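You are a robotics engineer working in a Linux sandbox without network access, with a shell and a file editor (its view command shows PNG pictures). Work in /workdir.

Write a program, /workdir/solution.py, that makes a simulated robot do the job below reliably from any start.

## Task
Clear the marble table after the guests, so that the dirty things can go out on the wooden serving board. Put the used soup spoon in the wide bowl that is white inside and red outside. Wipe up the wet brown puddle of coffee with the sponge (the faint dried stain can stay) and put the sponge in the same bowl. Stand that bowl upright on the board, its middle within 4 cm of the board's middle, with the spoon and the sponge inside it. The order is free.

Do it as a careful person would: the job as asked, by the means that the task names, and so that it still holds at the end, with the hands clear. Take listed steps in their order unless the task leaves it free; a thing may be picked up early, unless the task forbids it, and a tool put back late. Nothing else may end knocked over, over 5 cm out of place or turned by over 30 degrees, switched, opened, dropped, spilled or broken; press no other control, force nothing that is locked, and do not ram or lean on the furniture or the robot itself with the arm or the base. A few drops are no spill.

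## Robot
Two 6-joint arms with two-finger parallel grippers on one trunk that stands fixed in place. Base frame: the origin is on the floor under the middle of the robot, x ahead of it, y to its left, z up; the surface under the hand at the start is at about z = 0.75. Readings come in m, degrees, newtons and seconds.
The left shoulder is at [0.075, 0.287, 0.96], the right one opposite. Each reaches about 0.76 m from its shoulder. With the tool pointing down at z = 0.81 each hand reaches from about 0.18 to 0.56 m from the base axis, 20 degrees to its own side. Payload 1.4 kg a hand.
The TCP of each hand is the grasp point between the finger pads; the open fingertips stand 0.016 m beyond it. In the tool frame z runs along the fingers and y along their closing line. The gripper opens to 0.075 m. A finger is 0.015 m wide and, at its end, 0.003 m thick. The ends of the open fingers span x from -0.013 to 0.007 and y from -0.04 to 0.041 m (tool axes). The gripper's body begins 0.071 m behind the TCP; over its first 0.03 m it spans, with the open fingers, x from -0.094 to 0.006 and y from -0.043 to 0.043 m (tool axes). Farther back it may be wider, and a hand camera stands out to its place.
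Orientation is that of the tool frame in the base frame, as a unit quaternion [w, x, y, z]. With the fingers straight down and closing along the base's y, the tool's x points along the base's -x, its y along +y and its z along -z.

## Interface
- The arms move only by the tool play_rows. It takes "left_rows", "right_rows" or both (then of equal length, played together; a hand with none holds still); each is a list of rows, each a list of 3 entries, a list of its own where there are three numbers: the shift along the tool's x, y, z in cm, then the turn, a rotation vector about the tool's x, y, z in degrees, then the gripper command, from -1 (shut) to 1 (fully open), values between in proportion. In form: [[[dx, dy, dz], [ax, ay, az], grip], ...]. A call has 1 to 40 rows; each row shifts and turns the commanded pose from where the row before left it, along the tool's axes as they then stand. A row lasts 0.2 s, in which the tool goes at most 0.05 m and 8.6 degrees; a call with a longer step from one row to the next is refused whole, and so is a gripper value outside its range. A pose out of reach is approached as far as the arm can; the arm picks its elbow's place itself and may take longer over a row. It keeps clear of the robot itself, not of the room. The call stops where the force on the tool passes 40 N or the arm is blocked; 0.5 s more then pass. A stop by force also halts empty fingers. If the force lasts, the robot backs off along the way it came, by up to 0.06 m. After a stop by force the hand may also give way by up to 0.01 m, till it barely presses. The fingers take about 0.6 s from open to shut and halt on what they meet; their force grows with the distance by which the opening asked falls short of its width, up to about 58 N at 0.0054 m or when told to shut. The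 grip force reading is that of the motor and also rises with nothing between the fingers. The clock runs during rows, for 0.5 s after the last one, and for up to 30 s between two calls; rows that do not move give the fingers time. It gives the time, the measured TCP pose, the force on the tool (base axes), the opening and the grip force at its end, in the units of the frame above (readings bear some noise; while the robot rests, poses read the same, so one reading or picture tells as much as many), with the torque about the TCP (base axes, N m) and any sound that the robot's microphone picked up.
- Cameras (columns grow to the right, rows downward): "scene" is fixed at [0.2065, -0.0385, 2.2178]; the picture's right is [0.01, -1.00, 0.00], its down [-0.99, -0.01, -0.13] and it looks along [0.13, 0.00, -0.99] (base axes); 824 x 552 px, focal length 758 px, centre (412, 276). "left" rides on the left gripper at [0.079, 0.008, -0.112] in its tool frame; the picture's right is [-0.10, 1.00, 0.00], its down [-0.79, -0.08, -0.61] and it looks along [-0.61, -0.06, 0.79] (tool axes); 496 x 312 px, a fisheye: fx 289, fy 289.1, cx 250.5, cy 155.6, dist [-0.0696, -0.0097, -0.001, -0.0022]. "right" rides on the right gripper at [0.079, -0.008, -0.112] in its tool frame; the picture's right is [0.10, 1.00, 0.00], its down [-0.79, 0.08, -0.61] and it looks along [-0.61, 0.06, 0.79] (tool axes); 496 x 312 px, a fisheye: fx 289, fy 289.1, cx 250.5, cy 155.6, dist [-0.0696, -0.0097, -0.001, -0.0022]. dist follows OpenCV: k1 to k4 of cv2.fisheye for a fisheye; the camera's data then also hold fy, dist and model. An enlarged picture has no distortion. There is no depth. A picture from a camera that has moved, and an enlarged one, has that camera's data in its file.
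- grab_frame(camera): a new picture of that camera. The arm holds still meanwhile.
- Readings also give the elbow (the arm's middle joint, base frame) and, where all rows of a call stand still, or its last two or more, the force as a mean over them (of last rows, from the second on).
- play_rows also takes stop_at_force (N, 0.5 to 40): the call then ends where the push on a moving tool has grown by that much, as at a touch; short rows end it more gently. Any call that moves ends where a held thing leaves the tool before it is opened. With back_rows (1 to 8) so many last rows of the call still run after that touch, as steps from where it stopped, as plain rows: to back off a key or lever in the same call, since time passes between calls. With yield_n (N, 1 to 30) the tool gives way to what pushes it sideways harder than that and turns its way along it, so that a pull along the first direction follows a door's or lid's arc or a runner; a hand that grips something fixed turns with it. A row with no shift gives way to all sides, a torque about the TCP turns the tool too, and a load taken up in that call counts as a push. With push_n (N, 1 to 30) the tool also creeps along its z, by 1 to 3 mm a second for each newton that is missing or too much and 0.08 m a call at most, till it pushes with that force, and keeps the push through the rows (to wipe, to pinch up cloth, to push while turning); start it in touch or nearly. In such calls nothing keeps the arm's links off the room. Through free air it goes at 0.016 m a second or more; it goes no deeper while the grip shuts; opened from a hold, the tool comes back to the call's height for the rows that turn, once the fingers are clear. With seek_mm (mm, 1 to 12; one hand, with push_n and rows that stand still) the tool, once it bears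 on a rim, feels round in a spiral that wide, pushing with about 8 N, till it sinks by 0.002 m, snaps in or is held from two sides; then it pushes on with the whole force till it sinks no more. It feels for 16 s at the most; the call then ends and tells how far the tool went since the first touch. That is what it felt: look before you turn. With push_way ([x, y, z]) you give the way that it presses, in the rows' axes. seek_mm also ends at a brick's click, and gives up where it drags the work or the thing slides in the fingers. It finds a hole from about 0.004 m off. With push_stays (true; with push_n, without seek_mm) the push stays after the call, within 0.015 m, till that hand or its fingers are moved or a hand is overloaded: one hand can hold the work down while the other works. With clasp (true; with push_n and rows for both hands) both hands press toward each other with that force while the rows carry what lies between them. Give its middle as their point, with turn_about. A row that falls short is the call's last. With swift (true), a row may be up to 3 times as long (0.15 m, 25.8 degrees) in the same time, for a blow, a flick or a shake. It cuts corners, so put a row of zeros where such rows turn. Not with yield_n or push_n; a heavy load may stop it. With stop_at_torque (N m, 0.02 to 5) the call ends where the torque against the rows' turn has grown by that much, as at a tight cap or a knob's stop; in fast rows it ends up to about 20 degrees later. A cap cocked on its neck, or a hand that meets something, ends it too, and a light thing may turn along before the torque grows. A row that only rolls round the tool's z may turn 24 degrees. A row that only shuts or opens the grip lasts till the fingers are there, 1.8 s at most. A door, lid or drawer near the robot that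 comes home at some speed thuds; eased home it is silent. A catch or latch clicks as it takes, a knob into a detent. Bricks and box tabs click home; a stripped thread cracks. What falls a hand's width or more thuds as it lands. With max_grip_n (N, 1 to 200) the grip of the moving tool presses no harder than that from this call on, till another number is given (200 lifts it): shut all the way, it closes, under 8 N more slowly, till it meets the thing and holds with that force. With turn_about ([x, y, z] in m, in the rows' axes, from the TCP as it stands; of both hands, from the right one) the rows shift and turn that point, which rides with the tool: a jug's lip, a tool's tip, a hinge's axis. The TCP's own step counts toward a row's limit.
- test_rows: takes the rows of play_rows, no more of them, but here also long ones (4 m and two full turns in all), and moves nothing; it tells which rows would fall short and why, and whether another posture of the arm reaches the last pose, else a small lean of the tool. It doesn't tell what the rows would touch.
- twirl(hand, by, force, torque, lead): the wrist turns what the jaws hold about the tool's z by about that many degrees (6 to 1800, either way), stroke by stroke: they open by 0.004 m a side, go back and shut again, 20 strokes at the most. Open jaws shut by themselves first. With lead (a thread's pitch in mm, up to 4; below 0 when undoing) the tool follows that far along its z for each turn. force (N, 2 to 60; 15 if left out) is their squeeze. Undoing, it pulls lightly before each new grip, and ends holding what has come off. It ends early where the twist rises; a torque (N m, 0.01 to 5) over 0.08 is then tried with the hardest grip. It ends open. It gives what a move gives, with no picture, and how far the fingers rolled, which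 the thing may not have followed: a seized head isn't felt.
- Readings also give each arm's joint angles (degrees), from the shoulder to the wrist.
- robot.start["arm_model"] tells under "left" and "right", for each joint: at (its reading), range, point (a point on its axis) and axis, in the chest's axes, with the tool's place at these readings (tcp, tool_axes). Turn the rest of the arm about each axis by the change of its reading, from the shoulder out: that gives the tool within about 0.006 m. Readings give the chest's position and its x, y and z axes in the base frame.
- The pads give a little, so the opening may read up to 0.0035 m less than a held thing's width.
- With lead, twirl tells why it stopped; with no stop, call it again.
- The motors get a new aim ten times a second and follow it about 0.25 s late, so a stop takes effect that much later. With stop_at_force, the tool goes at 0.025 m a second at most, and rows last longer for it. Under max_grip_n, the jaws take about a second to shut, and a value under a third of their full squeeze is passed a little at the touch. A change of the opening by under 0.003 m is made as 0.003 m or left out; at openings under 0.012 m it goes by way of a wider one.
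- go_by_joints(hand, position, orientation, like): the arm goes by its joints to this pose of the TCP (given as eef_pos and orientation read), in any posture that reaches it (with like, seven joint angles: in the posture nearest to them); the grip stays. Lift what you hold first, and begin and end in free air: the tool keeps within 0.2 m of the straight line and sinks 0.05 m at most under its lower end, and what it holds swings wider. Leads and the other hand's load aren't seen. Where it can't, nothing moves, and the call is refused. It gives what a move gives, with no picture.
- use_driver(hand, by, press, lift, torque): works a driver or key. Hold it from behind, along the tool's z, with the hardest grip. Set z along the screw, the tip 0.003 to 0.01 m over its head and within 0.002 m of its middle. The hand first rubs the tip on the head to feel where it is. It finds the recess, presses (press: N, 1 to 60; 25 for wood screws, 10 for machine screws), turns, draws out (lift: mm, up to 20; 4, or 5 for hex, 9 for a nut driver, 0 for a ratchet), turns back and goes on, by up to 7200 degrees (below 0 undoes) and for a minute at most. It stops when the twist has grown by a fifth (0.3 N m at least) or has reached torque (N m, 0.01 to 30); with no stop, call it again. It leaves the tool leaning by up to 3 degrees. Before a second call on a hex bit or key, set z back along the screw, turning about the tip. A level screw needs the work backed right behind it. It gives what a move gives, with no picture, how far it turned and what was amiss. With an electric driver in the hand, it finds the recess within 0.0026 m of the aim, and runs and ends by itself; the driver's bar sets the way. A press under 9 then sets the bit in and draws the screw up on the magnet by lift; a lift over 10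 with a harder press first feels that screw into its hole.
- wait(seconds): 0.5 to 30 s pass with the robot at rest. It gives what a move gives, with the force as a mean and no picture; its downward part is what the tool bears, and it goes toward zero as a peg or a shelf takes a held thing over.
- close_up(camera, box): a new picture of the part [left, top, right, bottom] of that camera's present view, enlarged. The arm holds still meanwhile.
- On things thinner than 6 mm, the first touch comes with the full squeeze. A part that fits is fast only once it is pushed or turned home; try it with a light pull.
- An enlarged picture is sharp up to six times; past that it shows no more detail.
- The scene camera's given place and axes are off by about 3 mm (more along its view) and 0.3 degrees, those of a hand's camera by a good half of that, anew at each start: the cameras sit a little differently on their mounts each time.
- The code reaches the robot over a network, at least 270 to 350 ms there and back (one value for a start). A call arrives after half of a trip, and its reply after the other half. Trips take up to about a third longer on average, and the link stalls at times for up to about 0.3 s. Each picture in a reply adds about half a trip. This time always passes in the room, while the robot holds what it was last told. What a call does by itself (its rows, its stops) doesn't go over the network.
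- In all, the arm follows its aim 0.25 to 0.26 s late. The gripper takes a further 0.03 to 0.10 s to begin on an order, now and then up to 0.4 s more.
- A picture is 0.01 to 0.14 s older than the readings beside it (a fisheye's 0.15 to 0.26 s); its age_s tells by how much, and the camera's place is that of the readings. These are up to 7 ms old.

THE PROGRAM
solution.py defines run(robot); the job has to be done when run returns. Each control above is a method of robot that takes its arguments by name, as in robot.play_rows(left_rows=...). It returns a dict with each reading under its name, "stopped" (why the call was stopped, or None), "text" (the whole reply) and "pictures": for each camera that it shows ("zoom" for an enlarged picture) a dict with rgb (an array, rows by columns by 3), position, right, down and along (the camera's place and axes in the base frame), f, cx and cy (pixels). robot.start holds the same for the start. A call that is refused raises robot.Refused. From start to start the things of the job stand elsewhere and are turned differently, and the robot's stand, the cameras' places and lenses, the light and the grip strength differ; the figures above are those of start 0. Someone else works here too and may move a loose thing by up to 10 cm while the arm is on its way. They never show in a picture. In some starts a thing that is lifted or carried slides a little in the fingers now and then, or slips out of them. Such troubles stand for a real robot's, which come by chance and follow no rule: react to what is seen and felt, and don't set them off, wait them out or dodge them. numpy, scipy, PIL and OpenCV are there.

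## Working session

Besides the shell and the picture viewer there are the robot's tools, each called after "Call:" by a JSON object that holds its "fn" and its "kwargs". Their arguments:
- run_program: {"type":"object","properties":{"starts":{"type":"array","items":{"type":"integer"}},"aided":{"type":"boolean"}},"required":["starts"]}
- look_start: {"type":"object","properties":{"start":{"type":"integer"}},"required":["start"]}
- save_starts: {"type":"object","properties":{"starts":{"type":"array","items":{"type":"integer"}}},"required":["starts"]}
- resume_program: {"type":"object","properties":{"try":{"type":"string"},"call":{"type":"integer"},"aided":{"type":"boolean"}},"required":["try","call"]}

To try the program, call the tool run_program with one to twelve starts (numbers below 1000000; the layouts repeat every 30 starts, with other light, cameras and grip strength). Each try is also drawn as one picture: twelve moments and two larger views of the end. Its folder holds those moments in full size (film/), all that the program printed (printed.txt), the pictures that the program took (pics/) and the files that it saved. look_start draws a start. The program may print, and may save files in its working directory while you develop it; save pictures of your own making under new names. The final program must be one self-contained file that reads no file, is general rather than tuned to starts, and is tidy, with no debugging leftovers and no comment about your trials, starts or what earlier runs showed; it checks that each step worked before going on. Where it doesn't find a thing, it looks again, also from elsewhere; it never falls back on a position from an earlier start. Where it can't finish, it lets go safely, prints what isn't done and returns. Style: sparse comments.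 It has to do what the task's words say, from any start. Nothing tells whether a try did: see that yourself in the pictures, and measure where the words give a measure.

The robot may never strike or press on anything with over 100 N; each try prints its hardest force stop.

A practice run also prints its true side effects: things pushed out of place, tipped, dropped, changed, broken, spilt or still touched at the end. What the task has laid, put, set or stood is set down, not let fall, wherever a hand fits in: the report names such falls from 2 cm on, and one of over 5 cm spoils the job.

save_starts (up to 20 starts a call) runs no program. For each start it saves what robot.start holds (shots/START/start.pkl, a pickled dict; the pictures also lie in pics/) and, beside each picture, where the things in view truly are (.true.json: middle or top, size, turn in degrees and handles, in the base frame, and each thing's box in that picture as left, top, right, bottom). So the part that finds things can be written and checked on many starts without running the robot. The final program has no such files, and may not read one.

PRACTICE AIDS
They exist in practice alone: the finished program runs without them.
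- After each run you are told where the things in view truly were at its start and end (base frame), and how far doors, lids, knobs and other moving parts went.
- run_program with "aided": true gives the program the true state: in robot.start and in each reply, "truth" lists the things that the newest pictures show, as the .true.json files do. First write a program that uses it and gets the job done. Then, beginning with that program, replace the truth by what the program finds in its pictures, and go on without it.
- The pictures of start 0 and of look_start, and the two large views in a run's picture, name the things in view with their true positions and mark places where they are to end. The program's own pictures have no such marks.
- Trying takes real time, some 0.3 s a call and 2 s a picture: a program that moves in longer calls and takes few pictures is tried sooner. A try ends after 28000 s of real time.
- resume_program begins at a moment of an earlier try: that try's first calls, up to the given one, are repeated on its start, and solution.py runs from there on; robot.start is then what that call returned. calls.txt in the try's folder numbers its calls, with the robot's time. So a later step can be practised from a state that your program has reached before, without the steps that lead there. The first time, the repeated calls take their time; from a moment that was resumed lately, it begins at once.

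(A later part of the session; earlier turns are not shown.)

View /workdir/view/z.png

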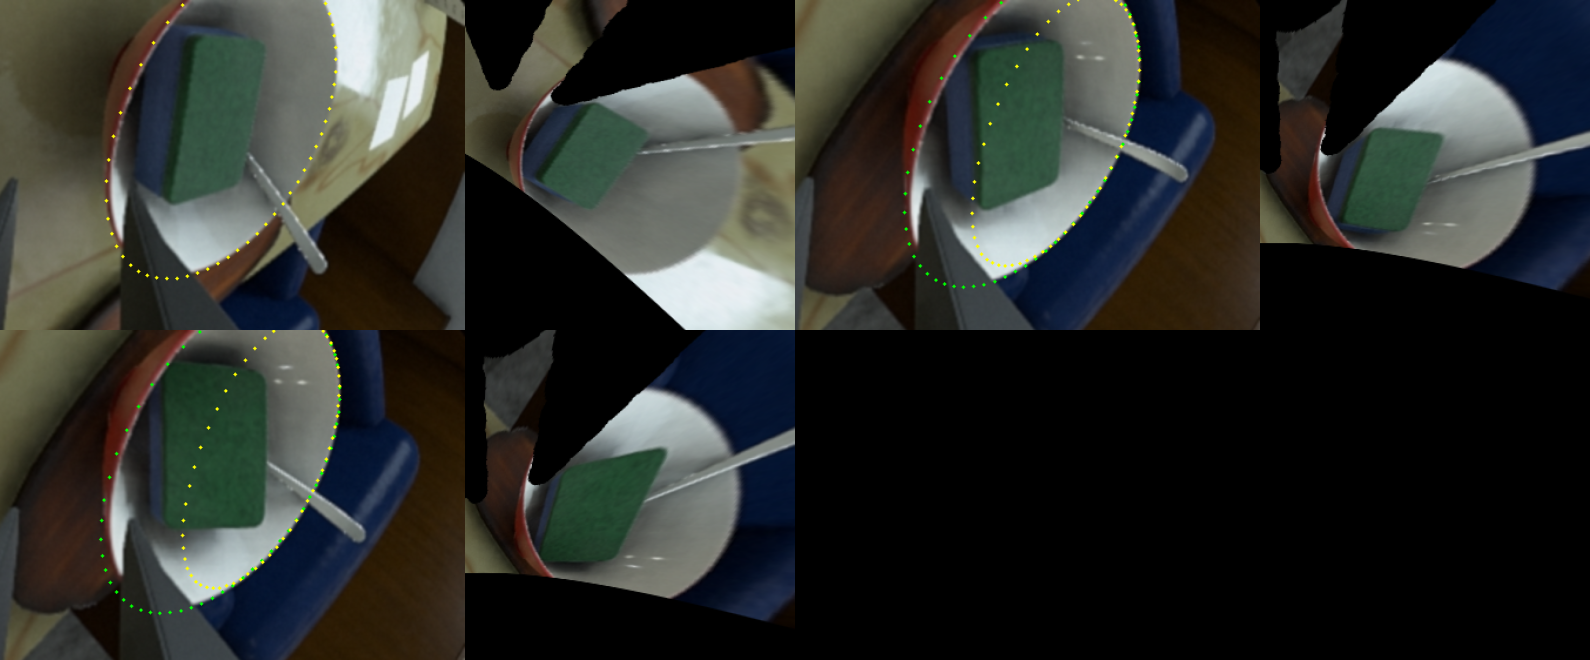

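```bash
cd /workdir && ls && wc -l src/*.py && cat src/a_geometry.py src/b_vision.py
```

```text
build.sh
common.py
dev
ed.py
fr.py
kin.py
last.sh
lib.py
log.sh
mont.py
ov.py
pics
runs
shots
solution.py
src
start0
t1.py
t10.py
t11.py
t12.py
t13.py
t14.py
t15.py
t16.py
t17.py
t2.py
t3.py
t4.py
t5.py
t6.py
t7.py
t8.py
t9.py
view
  173 src/a_geometry.py
  159 src/b_vision.py
  130 src/c_arm.py
  132 src/d_plan.py
  415 src/e_job.py
   77 src/z_spy.py
 1086 total
"""Clears the table: spoon and sponge into the bowl, puddle wiped up, bowl onto the board."""
from itertools import product

import cv2
import numpy as np
from scipy.ndimage import median_filter, uniform_filter1d
from scipy.spatial import cKDTree
from scipy.spatial.transform import Rotation

TABLE, BOARD_TOP = 0.75, 0.768
RIM_RADIUS, RIM_HEIGHT = 0.095, 0.085
UP = np.array([0.0, 0.0, 1.0])
DOWN = np.diag([-1.0, 1.0, -1.0])
SIDE = {'left': 1, 'right': -1}
UPPER, FORE, FORE_BEND = 0.264, np.hypot(0.245, 0.06), np.arctan2(0.06, 0.245)
WRIST, HAND = 0.074, np.array([0.044, 0.0, 0.1663])
Q_MIN = np.radians([-148, -88, 2, -88, -88, -118])
Q_MAX = np.radians([173, 118, 175, 88, 88, 118])
STIFFNESS = np.array([80.0, 80.0, 80.0, 10.0, 10.0, 10.0])
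FRICTION = np.radians([0.2, 0.62, 0.42, 0.28, 0.4, 0.26])
OPEN = 0.075


class Setback(Exception):
    """A step did not go as planned; the table has to be looked at anew."""


# ---------------------------------------------------------------- geometry

def rx(a):
    c, s = np.cos(a), np.sin(a)
    return np.array([[1.0, 0, 0], [0, c, -s], [0, s, c]])


def ry(a):
    c, s = np.cos(a), np.sin(a)
    return np.array([[c, 0, s], [0, 1.0, 0], [-s, 0, c]])


def rz(a):
    c, s = np.cos(a), np.sin(a)
    return np.array([[c, -s, 0], [s, c, 0], [0, 0, 1.0]])


def heading(a):
    return np.array([np.cos(a), np.sin(a), 0.0])


def wrap(a):
    return (a + np.pi) % (2 * np.pi) - np.pi


def apart(a, b):
    return np.hypot(a[0] - b[0], a[1] - b[1])


def around(n):
    return np.arange(n) * 2 * np.pi / n


def best_of(candidates):
    return max(candidates, key=lambda candidate: candidate[0], default=(-9.0,) + (None,) * 3)


class Pose:
    def __init__(self, p, R):
        self.p, self.R = np.array(p, float), R

    def __matmul__(self, other):
        return Pose(self.p + self.R @ other.p, self.R @ other.R)

    def __add__(self, shift):
        return Pose(self.p + shift, self.R)

    def inverse(self):
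        return Pose(-self.R.T @ self.p, self.R.T)

    def carry(self, points):
        return self.p + points @ self.R.T

    def back(self, distance):
        return self + -distance * self.R[:, 2]

    def steps_to(self, other, step):
        spin = Rotation.from_matrix(self.R.T @ other.R).as_rotvec()
        n = int(max(np.linalg.norm(other.p - self.p) / step, np.linalg.norm(spin) / min(0.14, 5 * step))) + 1
        return [Pose(self.p + (other.p - self.p) * t, self.R @ Rotation.from_rotvec(spin * t).as_matrix())
                for t in np.arange(1, n + 1) / n]

    @property
    def yaw(self):
        return np.arctan2(self.R[1, 0], self.R[0, 0])


def foot(hand):
    return np.array([0.06, 0.3 * SIDE[hand], 0.96])


def links(hand, q):
    """The elbow, the two joints of the wrist and the tool's pose."""
    fore = q[1] + q[2] - np.pi / 2
    pitch = fore + q[3]
    chain = [[0.02, 0, 0] + UPPER * ry(q[1])[:, 2], FORE * ry(fore - FORE_BEND)[:, 0], WRIST * ry(pitch)[:, 0]]
    joints = foot(hand) + np.cumsum(chain, 0) @ rz(q[0]).T
    R = rz(q[0]) @ ry(pitch - np.pi / 2) @ rx(q[4]) @ rz(q[5]) @ DOWN
    return joints, Pose(joints[2] + R @ HAND, R)


def posture(hand, pose):
    """The joint angles for a pose, and how far (m) it lies inside the arm's range."""
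    w = pose.p - pose.R @ HAND - foot(hand)
    swing = np.arctan2(w[1], w[0])
    M = rz(-swing) @ pose.R @ DOWN
    pitch = np.arctan2(M[0, 2], M[2, 2]) + np.pi / 2
    r, z = np.hypot(w[0], w[1]) - 0.02 - WRIST * np.cos(pitch), w[2] + WRIST * np.sin(pitch)
    d = np.hypot(r, z)
    inner, rise, tilt = np.clip([(UPPER ** 2 + FORE ** 2 - d * d) / (2 * UPPER * FORE),
                                 (UPPER ** 2 + d * d - FORE ** 2) / (2 * UPPER * d), -M[1, 2]], -1, 1)
    shoulder, elbow = np.arctan2(r, z) - np.arccos(rise), np.pi - np.arccos(inner) + FORE_BEND
    q = np.array([swing, shoulder, elbow, wrap(pitch - shoulder - elbow + np.pi / 2),
                  np.arcsin(tilt), np.arctan2(M[1, 0], M[1, 1])])
    return q, min(UPPER + FORE - d, 0.2 * np.minimum(q - Q_MIN, Q_MAX - q).min())


def hand_balls(width):
    """The gripper as balls (x, y, z, radius) in the tool frame."""
    rods = [((-0.044, 0, -0.1, 0.032), (-0.044, 0, -0.175, 0.042), 4),
            ((0.0, 0, -0.12, 0.012), (0.088, 0, -0.118, 0.02), 5)]
    rods += [((-0.078, y, -0.074, 0.018), (-0.008, y, -0.074, 0.018), 4) for y in (-0.029, 0, 0.029)]
    rods += [((0.001, s * (width / 2 + 0.001), 0.012, 0.004), (x, s * (width / 2 + 0.014), -0.048, 0.014), 8)
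             for s in (-1, 1) for x in (-0.005, -0.032, -0.06)]
    return np.vstack([np.linspace(*rod) for rod in rods])


def arm_balls(hand, q, in_hand):
    joints, tool = links(hand, q)
    arm = np.vstack([np.linspace(joints[0], joints[1], 8), joints[1:].mean(0)])
    return np.vstack([tool.carry(in_hand[:, :3]), arm]), np.r_[in_hand[:, 3], np.full(len(arm), 0.042)]


def loop(a, b, z, power=2.0, x=0.0, n=40):
    c, s = np.cos(around(n)), np.sin(around(n))
    r = (np.abs(c / a) ** power + np.abs(s / b) ** power) ** (-1 / power)
    return np.column_stack([x + r * c, r * s, np.full(n, z)])


def bowl_radius(height):
    return np.interp(height, [0, 0.008, 0.02, 0.04, 0.06, RIM_HEIGHT], [0.031, 0.032, 0.046, 0.064, 0.079, RIM_RADIUS])


# Each thing is a list of convex parts, given by points round the middle of its underside.
SHAPES = {
    'bowl': [np.vstack([loop(bowl_radius(h), bowl_radius(h), h) for h in np.linspace(0, RIM_HEIGHT, 9)])],
    'board': [np.vstack([loop(0.16 * k, 0.077 * k, 0.014, 2.8, n=64) for k in (1, 0.8, 0.6, 0.4, 0.2)])],
    'sponge': [np.vstack([loop(0.045 * k, 0.031 * k, z, 8, n=32) for k, z in ((1, 0.002), (1, 0.031), (0.5, 0.032))])],
    'sponge on edge': [np.vstack([loop(0.045, 0.016, z, 8, n=32) for z in (0.002, 0.062)])],
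    'spoon': [loop(0.0225, 0.0225, 0.01, x=0.066, n=16),
              np.vstack([np.linspace((-0.087, 0.006 * s, 0.006), (0.044, 0.003 * s, 0.016), 12) for s in (-1, 1)])],
}


def standing(x, y, z, yaw=0.0):
    return Pose((x, y, z), rz(yaw))


def points_of(name, pose):
    return pose.carry(np.vstack(SHAPES[name]))


def holding(name, grasp, width, radius=0.003):
    """The gripper's balls together with those of a thing in it."""
    thing = points_of(name, grasp.inverse())
    return np.vstack([hand_balls(width), np.column_stack([thing, np.full(len(thing), radius)])])


# ---------------------------------------------------------------- vision

def tints(rgb):
    f = np.log(rgb.astype(np.float32) + 4)
    return np.stack([f[..., 0] - f[..., 1], f[..., 2] - f[..., 1], f[..., 1]], -1)


def disc(radius):
    return cv2.getStructuringElement(cv2.MORPH_ELLIPSE, (2 * int(radius) + 1,) * 2)


def draw(canvas, parts):
    for part in parts:
        cv2.fillConvexPoly(canvas, cv2.convexHull(np.round(part * 16).astype(np.int32)), 1, shift=4)
    return canvas


class Picture:
    """A camera picture, with its colours taken relative to the marble's."""

    def __init__(self, cam, arms=()):
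        self.cam = cam
        self.rgb = cv2.GaussianBlur(cam['rgb'], (0, 0), 0.6)
        tint = tints(self.rgb)
        olive = (tint[..., 1] < -0.15) & (np.abs(tint[..., 0]) < 0.22) & (tint[..., 2] > np.log(45))
        marble = np.median(tint[olive], 0) if olive.mean() > 0.03 else (0.0, -0.29, 4.8)
        self.red, self.blue, self.light = np.moveaxis(tint - marble, -1, 0)
        self.marble = (np.abs(self.red) < 0.24) & (np.abs(self.blue + 0.05) < 0.18) & (self.light > -0.9)
        self.seen = np.ones(olive.shape, np.uint8)
        for centres, radii in arms:
            ahead = (centres - cam['position']) @ cam['along'] > 0.04
            sizes = radii * cam['f'] / np.linalg.norm(centres - cam['position'], axis=1)
            for at, size in zip(self.project(centres[ahead]), sizes[ahead]):
                cv2.circle(self.seen, (int(at[0]), int(at[1])), int(1.1 * size + 6), 0, -1)

    def project(self, points):
        cam = self.cam
        d = points - cam['position']
        x, y, z = d @ cam['right'], d @ cam['down'], d @ cam['along']
        if cam.get('model') != 'fisheye':
            return np.stack([cam['cx'] + cam['f'] * x / z, cam['cy'] + cam['f'] * y / z], -1)
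        r = np.hypot(x, y) + 1e-9
        t = np.minimum(np.arctan2(r, z), 1.3)
        t = t * np.polyval([*cam['dist'][::-1], 1], t * t)
        return np.stack([cam['cx'] + cam['f'] * t * x / r, cam['cy'] + cam['fy'] * t * y / r], -1)

    def from_above(self, image, z, centre, half, cell, tilt=np.eye(3)):
        """An image laid onto a level (or tilted) plane: its cells' values and places."""
        t = np.arange(-half, half + cell / 2, cell)
        places = (centre[0], centre[1], z) + t[None, :, None] * tilt[:, 0] + t[:, None, None] * tilt[:, 1]
        at = self.project(places).astype(np.float32)
        return cv2.remap(image.astype(np.float32), at[..., 0], at[..., 1], cv2.INTER_LINEAR), places

    def covered(self, things, margin, but=None):
        parts = [self.project(things[name].carry(part)) for name in things if name != but for part in SHAPES[name]]
        return cv2.dilate(draw(np.zeros_like(self.seen), parts), disc(margin)) > 0

    def table(self):
        count, labels, stats, _ = cv2.connectedComponentsWithStats(
            cv2.morphologyEx(self.marble.astype(np.uint8), cv2.MORPH_OPEN, disc(3)))
        areas = stats[:, cv2.CC_STAT_AREA] * (np.arange(count) > 0)
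        wide = np.isin(labels, np.flatnonzero(areas > 0.1 * areas.max()))
        return draw(np.zeros_like(self.seen), [np.argwhere(wide)[:, ::-1]] if wide.any() else []) > 0

    def evidence(self, name, where=True):
        """For each pixel: 1 looks like the thing, -1 cannot be it, 0 does not tell."""
        red, blue, light = self.red, self.blue, self.light
        if name == 'board':
            like, unlike = (red > 0.27) & (blue < 0.25) & (light < -0.5), self.marble & (light > -0.6)
        elif name == 'sponge':
            foam = (blue > 0.42) & (blue < 0.85) & (red < -0.2) & (light > -1.5)
            like, unlike = foam | (red < -0.36) & (light > -1.7), red > -0.25
        else:
            scale = self.cam['f'] / (self.cam['position'][2] - TABLE)
            odd = tints(self.rgb) - tints(cv2.medianBlur(self.rgb, 2 * min(int(0.04 * scale), 50) + 1))
            like = ((odd[..., 1] > 0.11) | (np.abs(odd[..., 2]) > 0.3)) & (red > -0.3) & (blue > 0.08)
            unlike = ~like
        return (like.astype(np.float32) - (unlike & ~like)) * (self.seen & where)

    def votes(self, name, pose, evidence):
        parts = [self.project(pose.carry(part)) for part in SHAPES[name]]
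        low = np.maximum(np.vstack(parts).min(0).astype(int), 0)
        high = np.maximum(np.vstack(parts).max(0).astype(int) + 2, low)
        window = evidence[low[1]:high[1], low[0]:high[0]]
        if not window.size:
            return np.zeros(1)
        return window[draw(np.zeros(window.shape, np.uint8), [part - low for part in parts]) > 0]

    def fit(self, name, guess, evidence, step=0.008):
        """Slides and turns the thing's outline onto the evidence; gives its pose and how well it agrees."""
        moves = np.array(list(product((0, -1, 1), (0, -1, 1), (0, -12, 12))))
        pose = guess
        while step > 0.0004:
            near = [Pose(pose.p + (x, y, 0), rz(turn) @ pose.R) for x, y, turn in step * moves]
            k = np.argmax([self.votes(name, each, evidence).sum() for each in near])
            pose, step = near[k], step if k else step / 2
        votes = self.votes(name, pose, evidence)
        return pose, votes.sum() / max(np.abs(votes).sum(), 0.25 * len(votes), 1)

    def search(self, name, z, evidence, centre=(0.55, 0.0), half=0.45, yaws=None):
        """Finds a thing whose middle lies in a square of the table."""
        cell, n = {'spoon': (0.003, 36), 'board': (0.006, 33)}.get(name, (0.004, 20))
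        plan, places = self.from_above(evidence, z + SHAPES[name][0][:, 2].mean(), centre, half + n * cell, cell)
        found = []
        for yaw in yaws if yaws is not None else around(60) if name == 'spoon' else around(24) / 2:
            parts = [(part @ rz(yaw).T)[:, :2] / cell + n for part in SHAPES[name]]
            shape = draw(np.zeros((2 * n + 1,) * 2, np.float32), parts)
            fringe = cv2.dilate(shape, disc(5)) - cv2.dilate(shape, disc(2))
            score = (cv2.matchTemplate(plan, shape / shape.sum(), cv2.TM_CCORR)
                     - cv2.matchTemplate(np.maximum(plan, 0), fringe / fringe.sum(), cv2.TM_CCORR))
            found.append((score.max(), *places[n:-n, n:-n].reshape(-1, 3)[score.argmax(), :2], yaw))
        _, x, y, yaw = max(found)
        return self.fit(name, standing(x, y, z, yaw), evidence, 0.004)

    def bowl(self, z, centre=(0.55, 0.0), half=0.45, errors=((0, 0, 0),)):
        """Finds the bowl's rim, a round edge with white inside; gives the bowl's pose and how well the rim shows.

        The errors are those of the camera to allow for: two tilts and a height."""
        white = np.clip((self.blue - 0.17) / 0.07, -1, 1) * (np.abs(self.red) < 0.2) * (self.light > -0.35)
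        white = np.where(white > 0, white, -1) * self.seen
        colours = np.dstack([2 * self.red, 2 * self.blue, self.light, self.seen, white]).astype(np.float32)
        cell = 0.002
        y, x = np.mgrid[-55:56, -55:56] * cell
        off, angle = np.hypot(x, y) - (RIM_RADIUS - 0.0015), np.arctan2(y, x)
        step = -np.sign(off) * np.clip(1 - np.abs(off) / 0.012, 0, 1)
        step = np.where(step > 0, step / step[step > 0].sum(), -step / step[step < 0].sum()) / 2
        line = np.clip(1 - np.abs(off - 0.001) / 0.004, 0, 1)
        rim = np.dstack([step, *(0.6 * line / line.sum() * f(2 * angle) for f in (np.cos, np.sin))]).astype(np.float32)
        found = []
        for a, b, dz in errors:
            tilt = rx(a) @ ry(b)
            plan, places = self.from_above(colours, z + dz + RIM_HEIGHT, centre, half + 0.11, cell, tilt)
            gy, gx = np.gradient(plan[..., :3], axis=(0, 1))
            weight = (cv2.erode(plan[..., 3], disc(2)) > 0.99) / ((gx ** 2 + gy ** 2).sum(-1) + 0.03 ** 2)
            layers = np.dstack([plan[..., 4], weight * (gx ** 2 - gy ** 2).sum(-1), weight * (2 * gx * gy).sum(-1)])
            score = cv2.matchTemplate(layers, rim, cv2.TM_CCORR) * (1 - 6 * (a * a + b * b) - 200 * dz * dz)
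            middle = places[55:-55, 55:-55].reshape(-1, 3)[score.argmax()]
            found.append((score.max(), Pose(middle - RIM_HEIGHT * tilt[:, 2], tilt)))
        return best_of(found)[::-1]

    def handle(self, bowl):
        """The direction in which a narrow thing crosses the bowl's white wall, and its contrast."""
        rings = [loop(bowl_radius(h), bowl_radius(h), h, n=180) for h in np.linspace(0.045, 0.074, 10)]
        at = self.project(bowl.p + np.array(rings)).astype(np.float32)
        sponge = cv2.dilate((self.evidence('sponge') > 0).astype(np.uint8), disc(8))
        light, hidden = (cv2.remap(image, at[..., 0], at[..., 1], cv2.INTER_LINEAR) for image in (self.light, sponge))
        odd = np.abs(light - median_filter(light, (1, 21), mode='wrap')) * (hidden == 0)
        contrast = np.percentile(uniform_filter1d(odd, 5, mode='wrap'), 65, axis=0)
        return around(180)[contrast.argmax()], contrast.max()

    def coffee(self, centre, half, where):
        """The patches of coffee in a square of the table, largest first: their areas and points."""
        cell = half / 150
        plan, places = self.from_above((self.red > 0.22) & (self.blue < -0.2) & where, TABLE, centre, half, cell)
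        count, labels = cv2.connectedComponents((plan > 0.5).astype(np.uint8))
        patches = sorted((places[labels == k] for k in range(1, count)), key=len, reverse=True)
        return [(len(patch) * cell ** 2, patch) for patch in patches]
```

```bash
cd /workdir && cat src/c_arm.py src/d_plan.py
```

```text
# ---------------------------------------------------------------- arms

class Obstacles:
    def __init__(self, things, without=()):
        self.tree = cKDTree(np.vstack([points_of(name, pose) for name, pose in things.items() if name not in without]
                                      + [np.zeros((1, 3))]))

    def gap(self, centres, radii):
        trunk = np.linalg.norm(np.maximum(np.abs(centres) - (0.18, 0.37, 0.89), 0), axis=1)
        table = np.where(radii > 0.012, centres[:, 2] - TABLE, 1.0)
        return (np.min([self.tree.query(centres, distance_upper_bound=0.1)[0], trunk, table], 0) - radii).min()

    def ease(self, hand, pose, balls):
        """1 where the arm takes the pose with room to spare, 0 or less where it cannot."""
        q, margin = posture(hand, pose)
        if margin < 0:
            return margin - 2
        return min(margin / 0.04, self.gap(*arm_balls(hand, q, balls)) / 0.02, 1.0)


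class Arm:
    """Moves one arm along goal poses, allowing for the give and the friction of its joints."""

    def __init__(self, robot, hand):
        self.robot, self.hand = robot, hand
        self.home = Pose((0.2, 0.45 * SIDE[hand], 1.0), rz(0.8 * SIDE[hand]) @ DOWN)
        self.opening, self.held, self.grasp, self.source = OPEN, None, None, None
        self.read(robot.start)
        self.restart()

    def read(self, reply):
        w, x, y, z = reply[self.hand + '_orientation']
        self.pose = Pose(reply[self.hand + '_eef_pos'], Rotation.from_quat([x, y, z, w]).as_matrix())
        self.width = reply[self.hand + '_width']

    def restart(self):
        self.goal = self.sent = self.pose
        self.q, self.sense = posture(self.hand, self.pose)[0], np.zeros(6)
        self.trim, self.load = np.zeros(6), 0.0

    def balls(self):
        balls = holding(self.held, self.grasp, self.width, 0.008) if self.held else hand_balls(self.width)
        return arm_balls(self.hand, posture(self.hand, self.pose)[0], balls)

    def command(self, goal, load):
        q = posture(self.hand, goal)[0]
        self.q, self.sense = q, np.clip(self.sense + (q - self.q) / 0.002, -1, 1)
        if load:
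            at = self.grasp.inverse().p if self.held else 0.016 * UP
            heights = [links(self.hand, q + dq)[1].carry(at)[2] for dq in np.vstack([np.eye(6) * 1e-3, np.zeros(6)])]
            q = q + load * (np.array(heights[:6]) - heights[6]) / 1e-3 / STIFFNESS
        return links(self.hand, np.clip(q + self.sense * FRICTION + self.trim, Q_MIN + 0.01, Q_MAX - 0.01))[1]

    def follow(self, goals, load=None, **options):
        load = self.load if load is None else load
        rows = []
        for goal, part in zip(goals, np.linspace(self.load, load, len(goals) + 1)[1:]):
            for pose in self.sent.steps_to(self.command(goal, part), 0.048):
                step = self.sent.inverse() @ pose
                rows.append([(100 * step.p).tolist(), Rotation.from_matrix(step.R).as_rotvec(degrees=True).tolist(),
                             2 * self.opening / OPEN - 1])
                self.sent = pose
        self.goal, self.load = goals[-1], load
        for first in range(0, len(rows), 40):
            reply = self.robot.play_rows(**{self.hand + '_rows': rows[first:first + 40]}, **options)
            self.read(reply)
            if reply['stopped'] or 'out of reach' in reply['text']:
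                self.restart()
                raise Setback(f"the {self.hand} arm fell short ({reply['stopped'] or 'out of reach'})")

    def line(self, goal, step=0.015):
        self.follow(self.goal.steps_to(goal, step))

    def bear(self, load):
        """Takes up a weight (N) without moving; below zero, presses down."""
        self.follow([self.goal] * 5, load)

    def take_up_lag(self):
        """Adds the joints' present lag to the commands that follow; only for free air."""
        lag = posture(self.hand, self.goal)[0] - posture(self.hand, self.pose)[0]
        self.trim = np.clip(self.trim + lag, -0.12, 0.12)

    def touch_down(self, goal, above, below):
        """Feels downward for what should lie at the goal; gives the pose of first touch."""
        lag = free = 0.0
        for height in np.arange(above, -below, -0.006):
            self.line(goal + height * UP, 0.006)
            before, lag = lag, self.pose.p[2] - self.goal.p[2]
            if lag < before + 0.001:
                free = max(lag, 0.0)
            elif lag > free + 0.0055 + 0.2 * max(height, 0):
                break
        return self.goal + (self.pose.p[2] - self.goal.p[2]) * UP

    def jaws(self, opening, **options):
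        self.opening = opening
        self.follow([self.goal], **options)

    def travel(self, goal, things, step=0.04):
        """Goes by the joints, raising the shoulder on the way as far as the things demand."""
        obstacles = Obstacles(things, [self.held])
        balls = holding(self.held, self.grasp, self.width) if self.held else hand_balls(max(self.width, self.opening))
        qa, qb = posture(self.hand, self.goal)[0], posture(self.hand, goal)[0]
        t = np.linspace(0, 1, 25)[:, None]
        best = -np.inf
        for rise in np.arange(0, 0.75, 0.07):
            way = qa + (qb - qa) * (t * t * (3 - 2 * t)) - rise * np.sin(np.pi * t) * np.eye(6)[1]
            gaps = np.array([obstacles.gap(*arm_balls(self.hand, q, balls)) for q in way])
            spare = (gaps - np.minimum(0.03, np.minimum(gaps[0] + 0.1 * t, gaps[-1] + 0.1 * (1 - t))[:, 0])).min()
            if spare > best:
                best, path = spare, way
            if spare > -0.003:
                break
        if best < -0.025:
            raise Setback(f'no free way for the {self.hand} arm')
        poses = [links(self.hand, q)[1] for q in path]
        lengths = np.maximum(np.linalg.norm(np.diff([pose.p for pose in poses], axis=0), axis=1),
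                             np.abs(np.diff(path, axis=0)).max(1) / 3)
        along = np.r_[0, np.cumsum(lengths)]
        marks = np.linspace(0, along[-1], int(along[-1] / step) + 2)[1:]
        self.trim = np.zeros(6)
        self.follow([links(self.hand, q)[1] for q in np.transpose([np.interp(marks, along, q) for q in path.T])])

    def park(self, things):
        if np.linalg.norm(self.pose.p - self.home.p) > 0.03:
            self.travel(self.home, things)
            if np.linalg.norm(self.pose.p - self.sent.p) > 0.015:
                self.restart()


# ---------------------------------------------------------------- planning
# A plan starts with its ease: 1 leaves room to spare, 0 or less cannot be done.

EASY, POSSIBLE = 0.4, 0.05
BOWL_JAWS = (0.046, 0.036)


def grasps_from_above(tip, pitches, cost=0.0):
    """Tool poses in a thing's frame that close across its length, the fingertips at a point; with their costs."""
    return [(Pose(tip, rz(flip) @ ry(-pitch) @ DOWN).back(0.016), cost + 0.22 * abs(pitch))
            for flip, pitch in product((0, np.pi), np.radians(pitches))]


GRASPS = {'spoon': grasps_from_above((-0.02, 0, 0.001), range(-20, 31, 10))
          + grasps_from_above((-0.04, 0, 0.001), range(-20, 31, 10), 0.1),
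          'sponge': grasps_from_above((0, 0, 0.009), range(-15, 31, 15))}
JAWS = {'spoon': 0.05, 'sponge': OPEN}


def uses_of(things, name, planner=lambda *_: (1.0, None), *given):
    """The hands and grasps with which a planner finds a way, once the thing is held."""
    plans = [(planner(things, hand, grasp, *given)[:2], cost, hand, grasp)
             for hand, (grasp, cost) in product(SIDE, GRASPS[name])]
    return [(ease - cost, cost, hand, grasp, plan) for (ease, plan), cost, hand, grasp in plans if ease > POSSIBLE]


def plan_pick(things, name, pose, uses):
    """Hand, grasp and plan of the use for which a thing is best taken from a pose."""
    obstacles, balls = Obstacles(things, [name]), hand_balls(JAWS[name])
    return best_of((min(ease, *(obstacles.ease(hand, pose @ grasp + h * UP, balls) - cost for h in (0, 0.05))),
                    hand, grasp, plan) for ease, cost, hand, grasp, plan in uses)


def pinch(azimuth, sign, depth):
    out, wall = heading(azimuth), np.radians(35)
    z, x = -out * np.sin(wall) - UP * np.cos(wall), sign * np.cross(UP, out)
    return Pose(RIM_HEIGHT * UP + 0.096 * out + depth * z + 0.008 * x, np.column_stack([x, np.cross(z, x), z]))


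def plan_bowl(things, inside, place):
    """Hand, grasp in the bowl's frame, and the bowl's pose at its new place."""
    bowl, balls = things['bowl'], hand_balls(BOWL_JAWS['sponge' in inside])
    before, after = Obstacles(things, ['bowl']), Obstacles(things, ['bowl', *inside])
    plans = []
    for hand, azimuth, sign, depth in product(SIDE, around(24), (1, -1), (0.036, 0.028)):
        grasp = pinch(azimuth, sign, depth)
        ease = min(before.ease(hand, (bowl @ grasp).back(d), balls) for d in (0.01, 0.045, 0.08))
        for turn in np.radians(np.arange(-60, 61, 15)) if ease > 0 else ():
            there = standing(*place, bowl.yaw + turn)
            ways = [there @ grasp + 0.008 * UP, there @ grasp + 0.05 * UP, bowl @ grasp + 0.06 * UP]
            twist = abs(posture(hand, ways[0])[0][5] - posture(hand, ways[2])[0][5])
            slant = sum(abs(posture(hand, pose)[0][4]) for pose in ways[1:])
            reach = apart(foot(hand), bowl.p) + apart(foot(hand), place)
            strain = 0.1 * (slant + twist) + 0.2 * (reach - 1) + 30 * (0.036 - depth)
            plans.append((min(ease, *(after.ease(hand, pose, balls) for pose in ways)) - strain, hand, grasp, there))
    return best_of(plans)


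def spoon_in_bowl(bowl, azimuth, slope=39, roll=0.0):
    """The spoon with its head on the bowl's floor and its handle toward the rim."""
    R = rz(azimuth + np.pi) @ ry(np.radians(slope)) @ rx(roll)
    return Pose(bowl.p + 0.023 * UP - R @ (0.066, 0, 0.008), R)


def plan_spoon_in_bowl(things, hand, grasp):
    obstacles, balls = Obstacles({'bowl': things['bowl']}), hand_balls(0.028)
    plans = []
    for azimuth, slope, roll in product(around(16), (43, 49), (0, -0.35, 0.35)):
        there = spoon_in_bowl(things['bowl'], azimuth, slope, roll)
        ease = min(obstacles.ease(hand, there @ grasp + h * UP, balls) for h in (0, 0.08))
        plans.append((ease - 0.3 * abs(roll), there))
    return best_of(plans)


def plan_sponge_in_bowl(things, hand, grasp):
    """The sponge's pose deep in the bowl, beside the spoon's handle."""
    bowl, spoon = things['bowl'], things.get('spoon')
    obstacles, balls = Obstacles(things, ['sponge']), hand_balls(0.07)
    handle = heading(spoon.yaw + np.pi) if spoon and apart(spoon.p, bowl.p) < 0.08 else np.zeros(3)
    outward = heading(np.arctan2(*(bowl.p - foot(hand))[1::-1]))
    plans = []
    for yaw, tilt in product(around(24), (0, 0.2, 0.4)):
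        R = Rotation.from_rotvec(tilt * np.cross(outward, UP)).as_matrix() @ rz(yaw)
        there = Pose(bowl.p + 0.045 * UP - 0.01 * handle, R)
        ease = min(obstacles.ease(hand, there @ grasp + h * UP, balls) for h in (0.01, 0.07))
        plans.append((ease - 0.4 * tilt - 0.3 * abs(handle @ heading(yaw)), there))
    return best_of(plans)


INTO_BOWL = {'spoon': plan_spoon_in_bowl, 'sponge': plan_sponge_in_bowl}


def plan_wipe(things, hand, grasp, coffee):
    """The sponge's poses at the corners of a zigzag that covers the coffee."""
    obstacles, balls = Obstacles(things, ['sponge']), holding('sponge', grasp, 0.04)
    plans = []
    for yaw in around(24):
        local = coffee @ rz(yaw)
        low, high = local.min(0), local.max(0)
        middle, spread = (low[0] + high[0]) / 2, max((high[0] - low[0]) / 2 - 0.015, 0.008)
        lanes = np.linspace(middle - spread, middle + spread, int(2 * spread / 0.03) + 2)
        ends = [low[1] - 0.035, high[1] + 0.035]
        corners = [standing(*(rz(yaw) @ (a, b, TABLE)), yaw)
                   for k, a in enumerate(lanes) for b in ends[::-1 if k % 2 else 1]]
        twist = np.abs(posture(hand, corners[0] @ grasp)[0][4:]).sum()
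        plans.append((min(obstacles.ease(hand, c @ grasp, balls) for c in corners) - 0.1 * twist, corners))
    return best_of(plans)


def plan_drag(things, size, is_free):
    """Hand, the pose of its shut fingers on the sponge's far edge, and the shift that brings it within reach."""
    sponge, uses = things['sponge'], uses_of(things, 'sponge')
    hand = min(SIDE, key=lambda hand: apart(foot(hand), sponge.p))
    obstacles, balls = Obstacles(things, ['sponge']), hand_balls(0.0)
    azimuth = np.arctan2(*(sponge.p - foot(hand))[1::-1])
    shifts = [-d * heading(azimuth + a) for d, a in product(np.arange(0.04, 0.27, 0.02), np.linspace(-0.9, 0.9, 7))]
    shifts = [(plan_pick(things, 'sponge', sponge + shift, uses)[0] - 1.5 * np.linalg.norm(shift), shift)
              for shift in shifts if is_free(sponge.p + shift, 'sponge')
              and all(obstacles.tree.query(sponge.p + shift * t)[0] > 0.06 for t in (0.4, 0.7, 1))]
    gain, shift = best_of(shifts)[:2]
    plans = []
    for roll, tilt, beyond in product(np.radians([-90, -60, 60, 90]), np.radians([20, 30, 40, 50, 60]),
                                      (0.008, -0.008, -0.02)) if gain > 0 else ():
        away = -shift / np.linalg.norm(shift)
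        edge = (size[:2] / (np.abs(away @ sponge.R)[:2] + 1e-6)).min()
        tip = sponge.p + (edge + beyond) * away + size[2] * UP
        press = Pose(tip, rz(azimuth) @ ry(-tilt) @ rz(roll) @ DOWN).back(0.016)
        ease = min(obstacles.ease(hand, press + move, balls) for move in (0, 0.05 * UP, shift / 2, shift))
        plans.append((min(ease, 0.6) - 0.2 * tilt + 10 * beyond, hand, sponge.inverse() @ press, shift))
    return best_of(plans)
```

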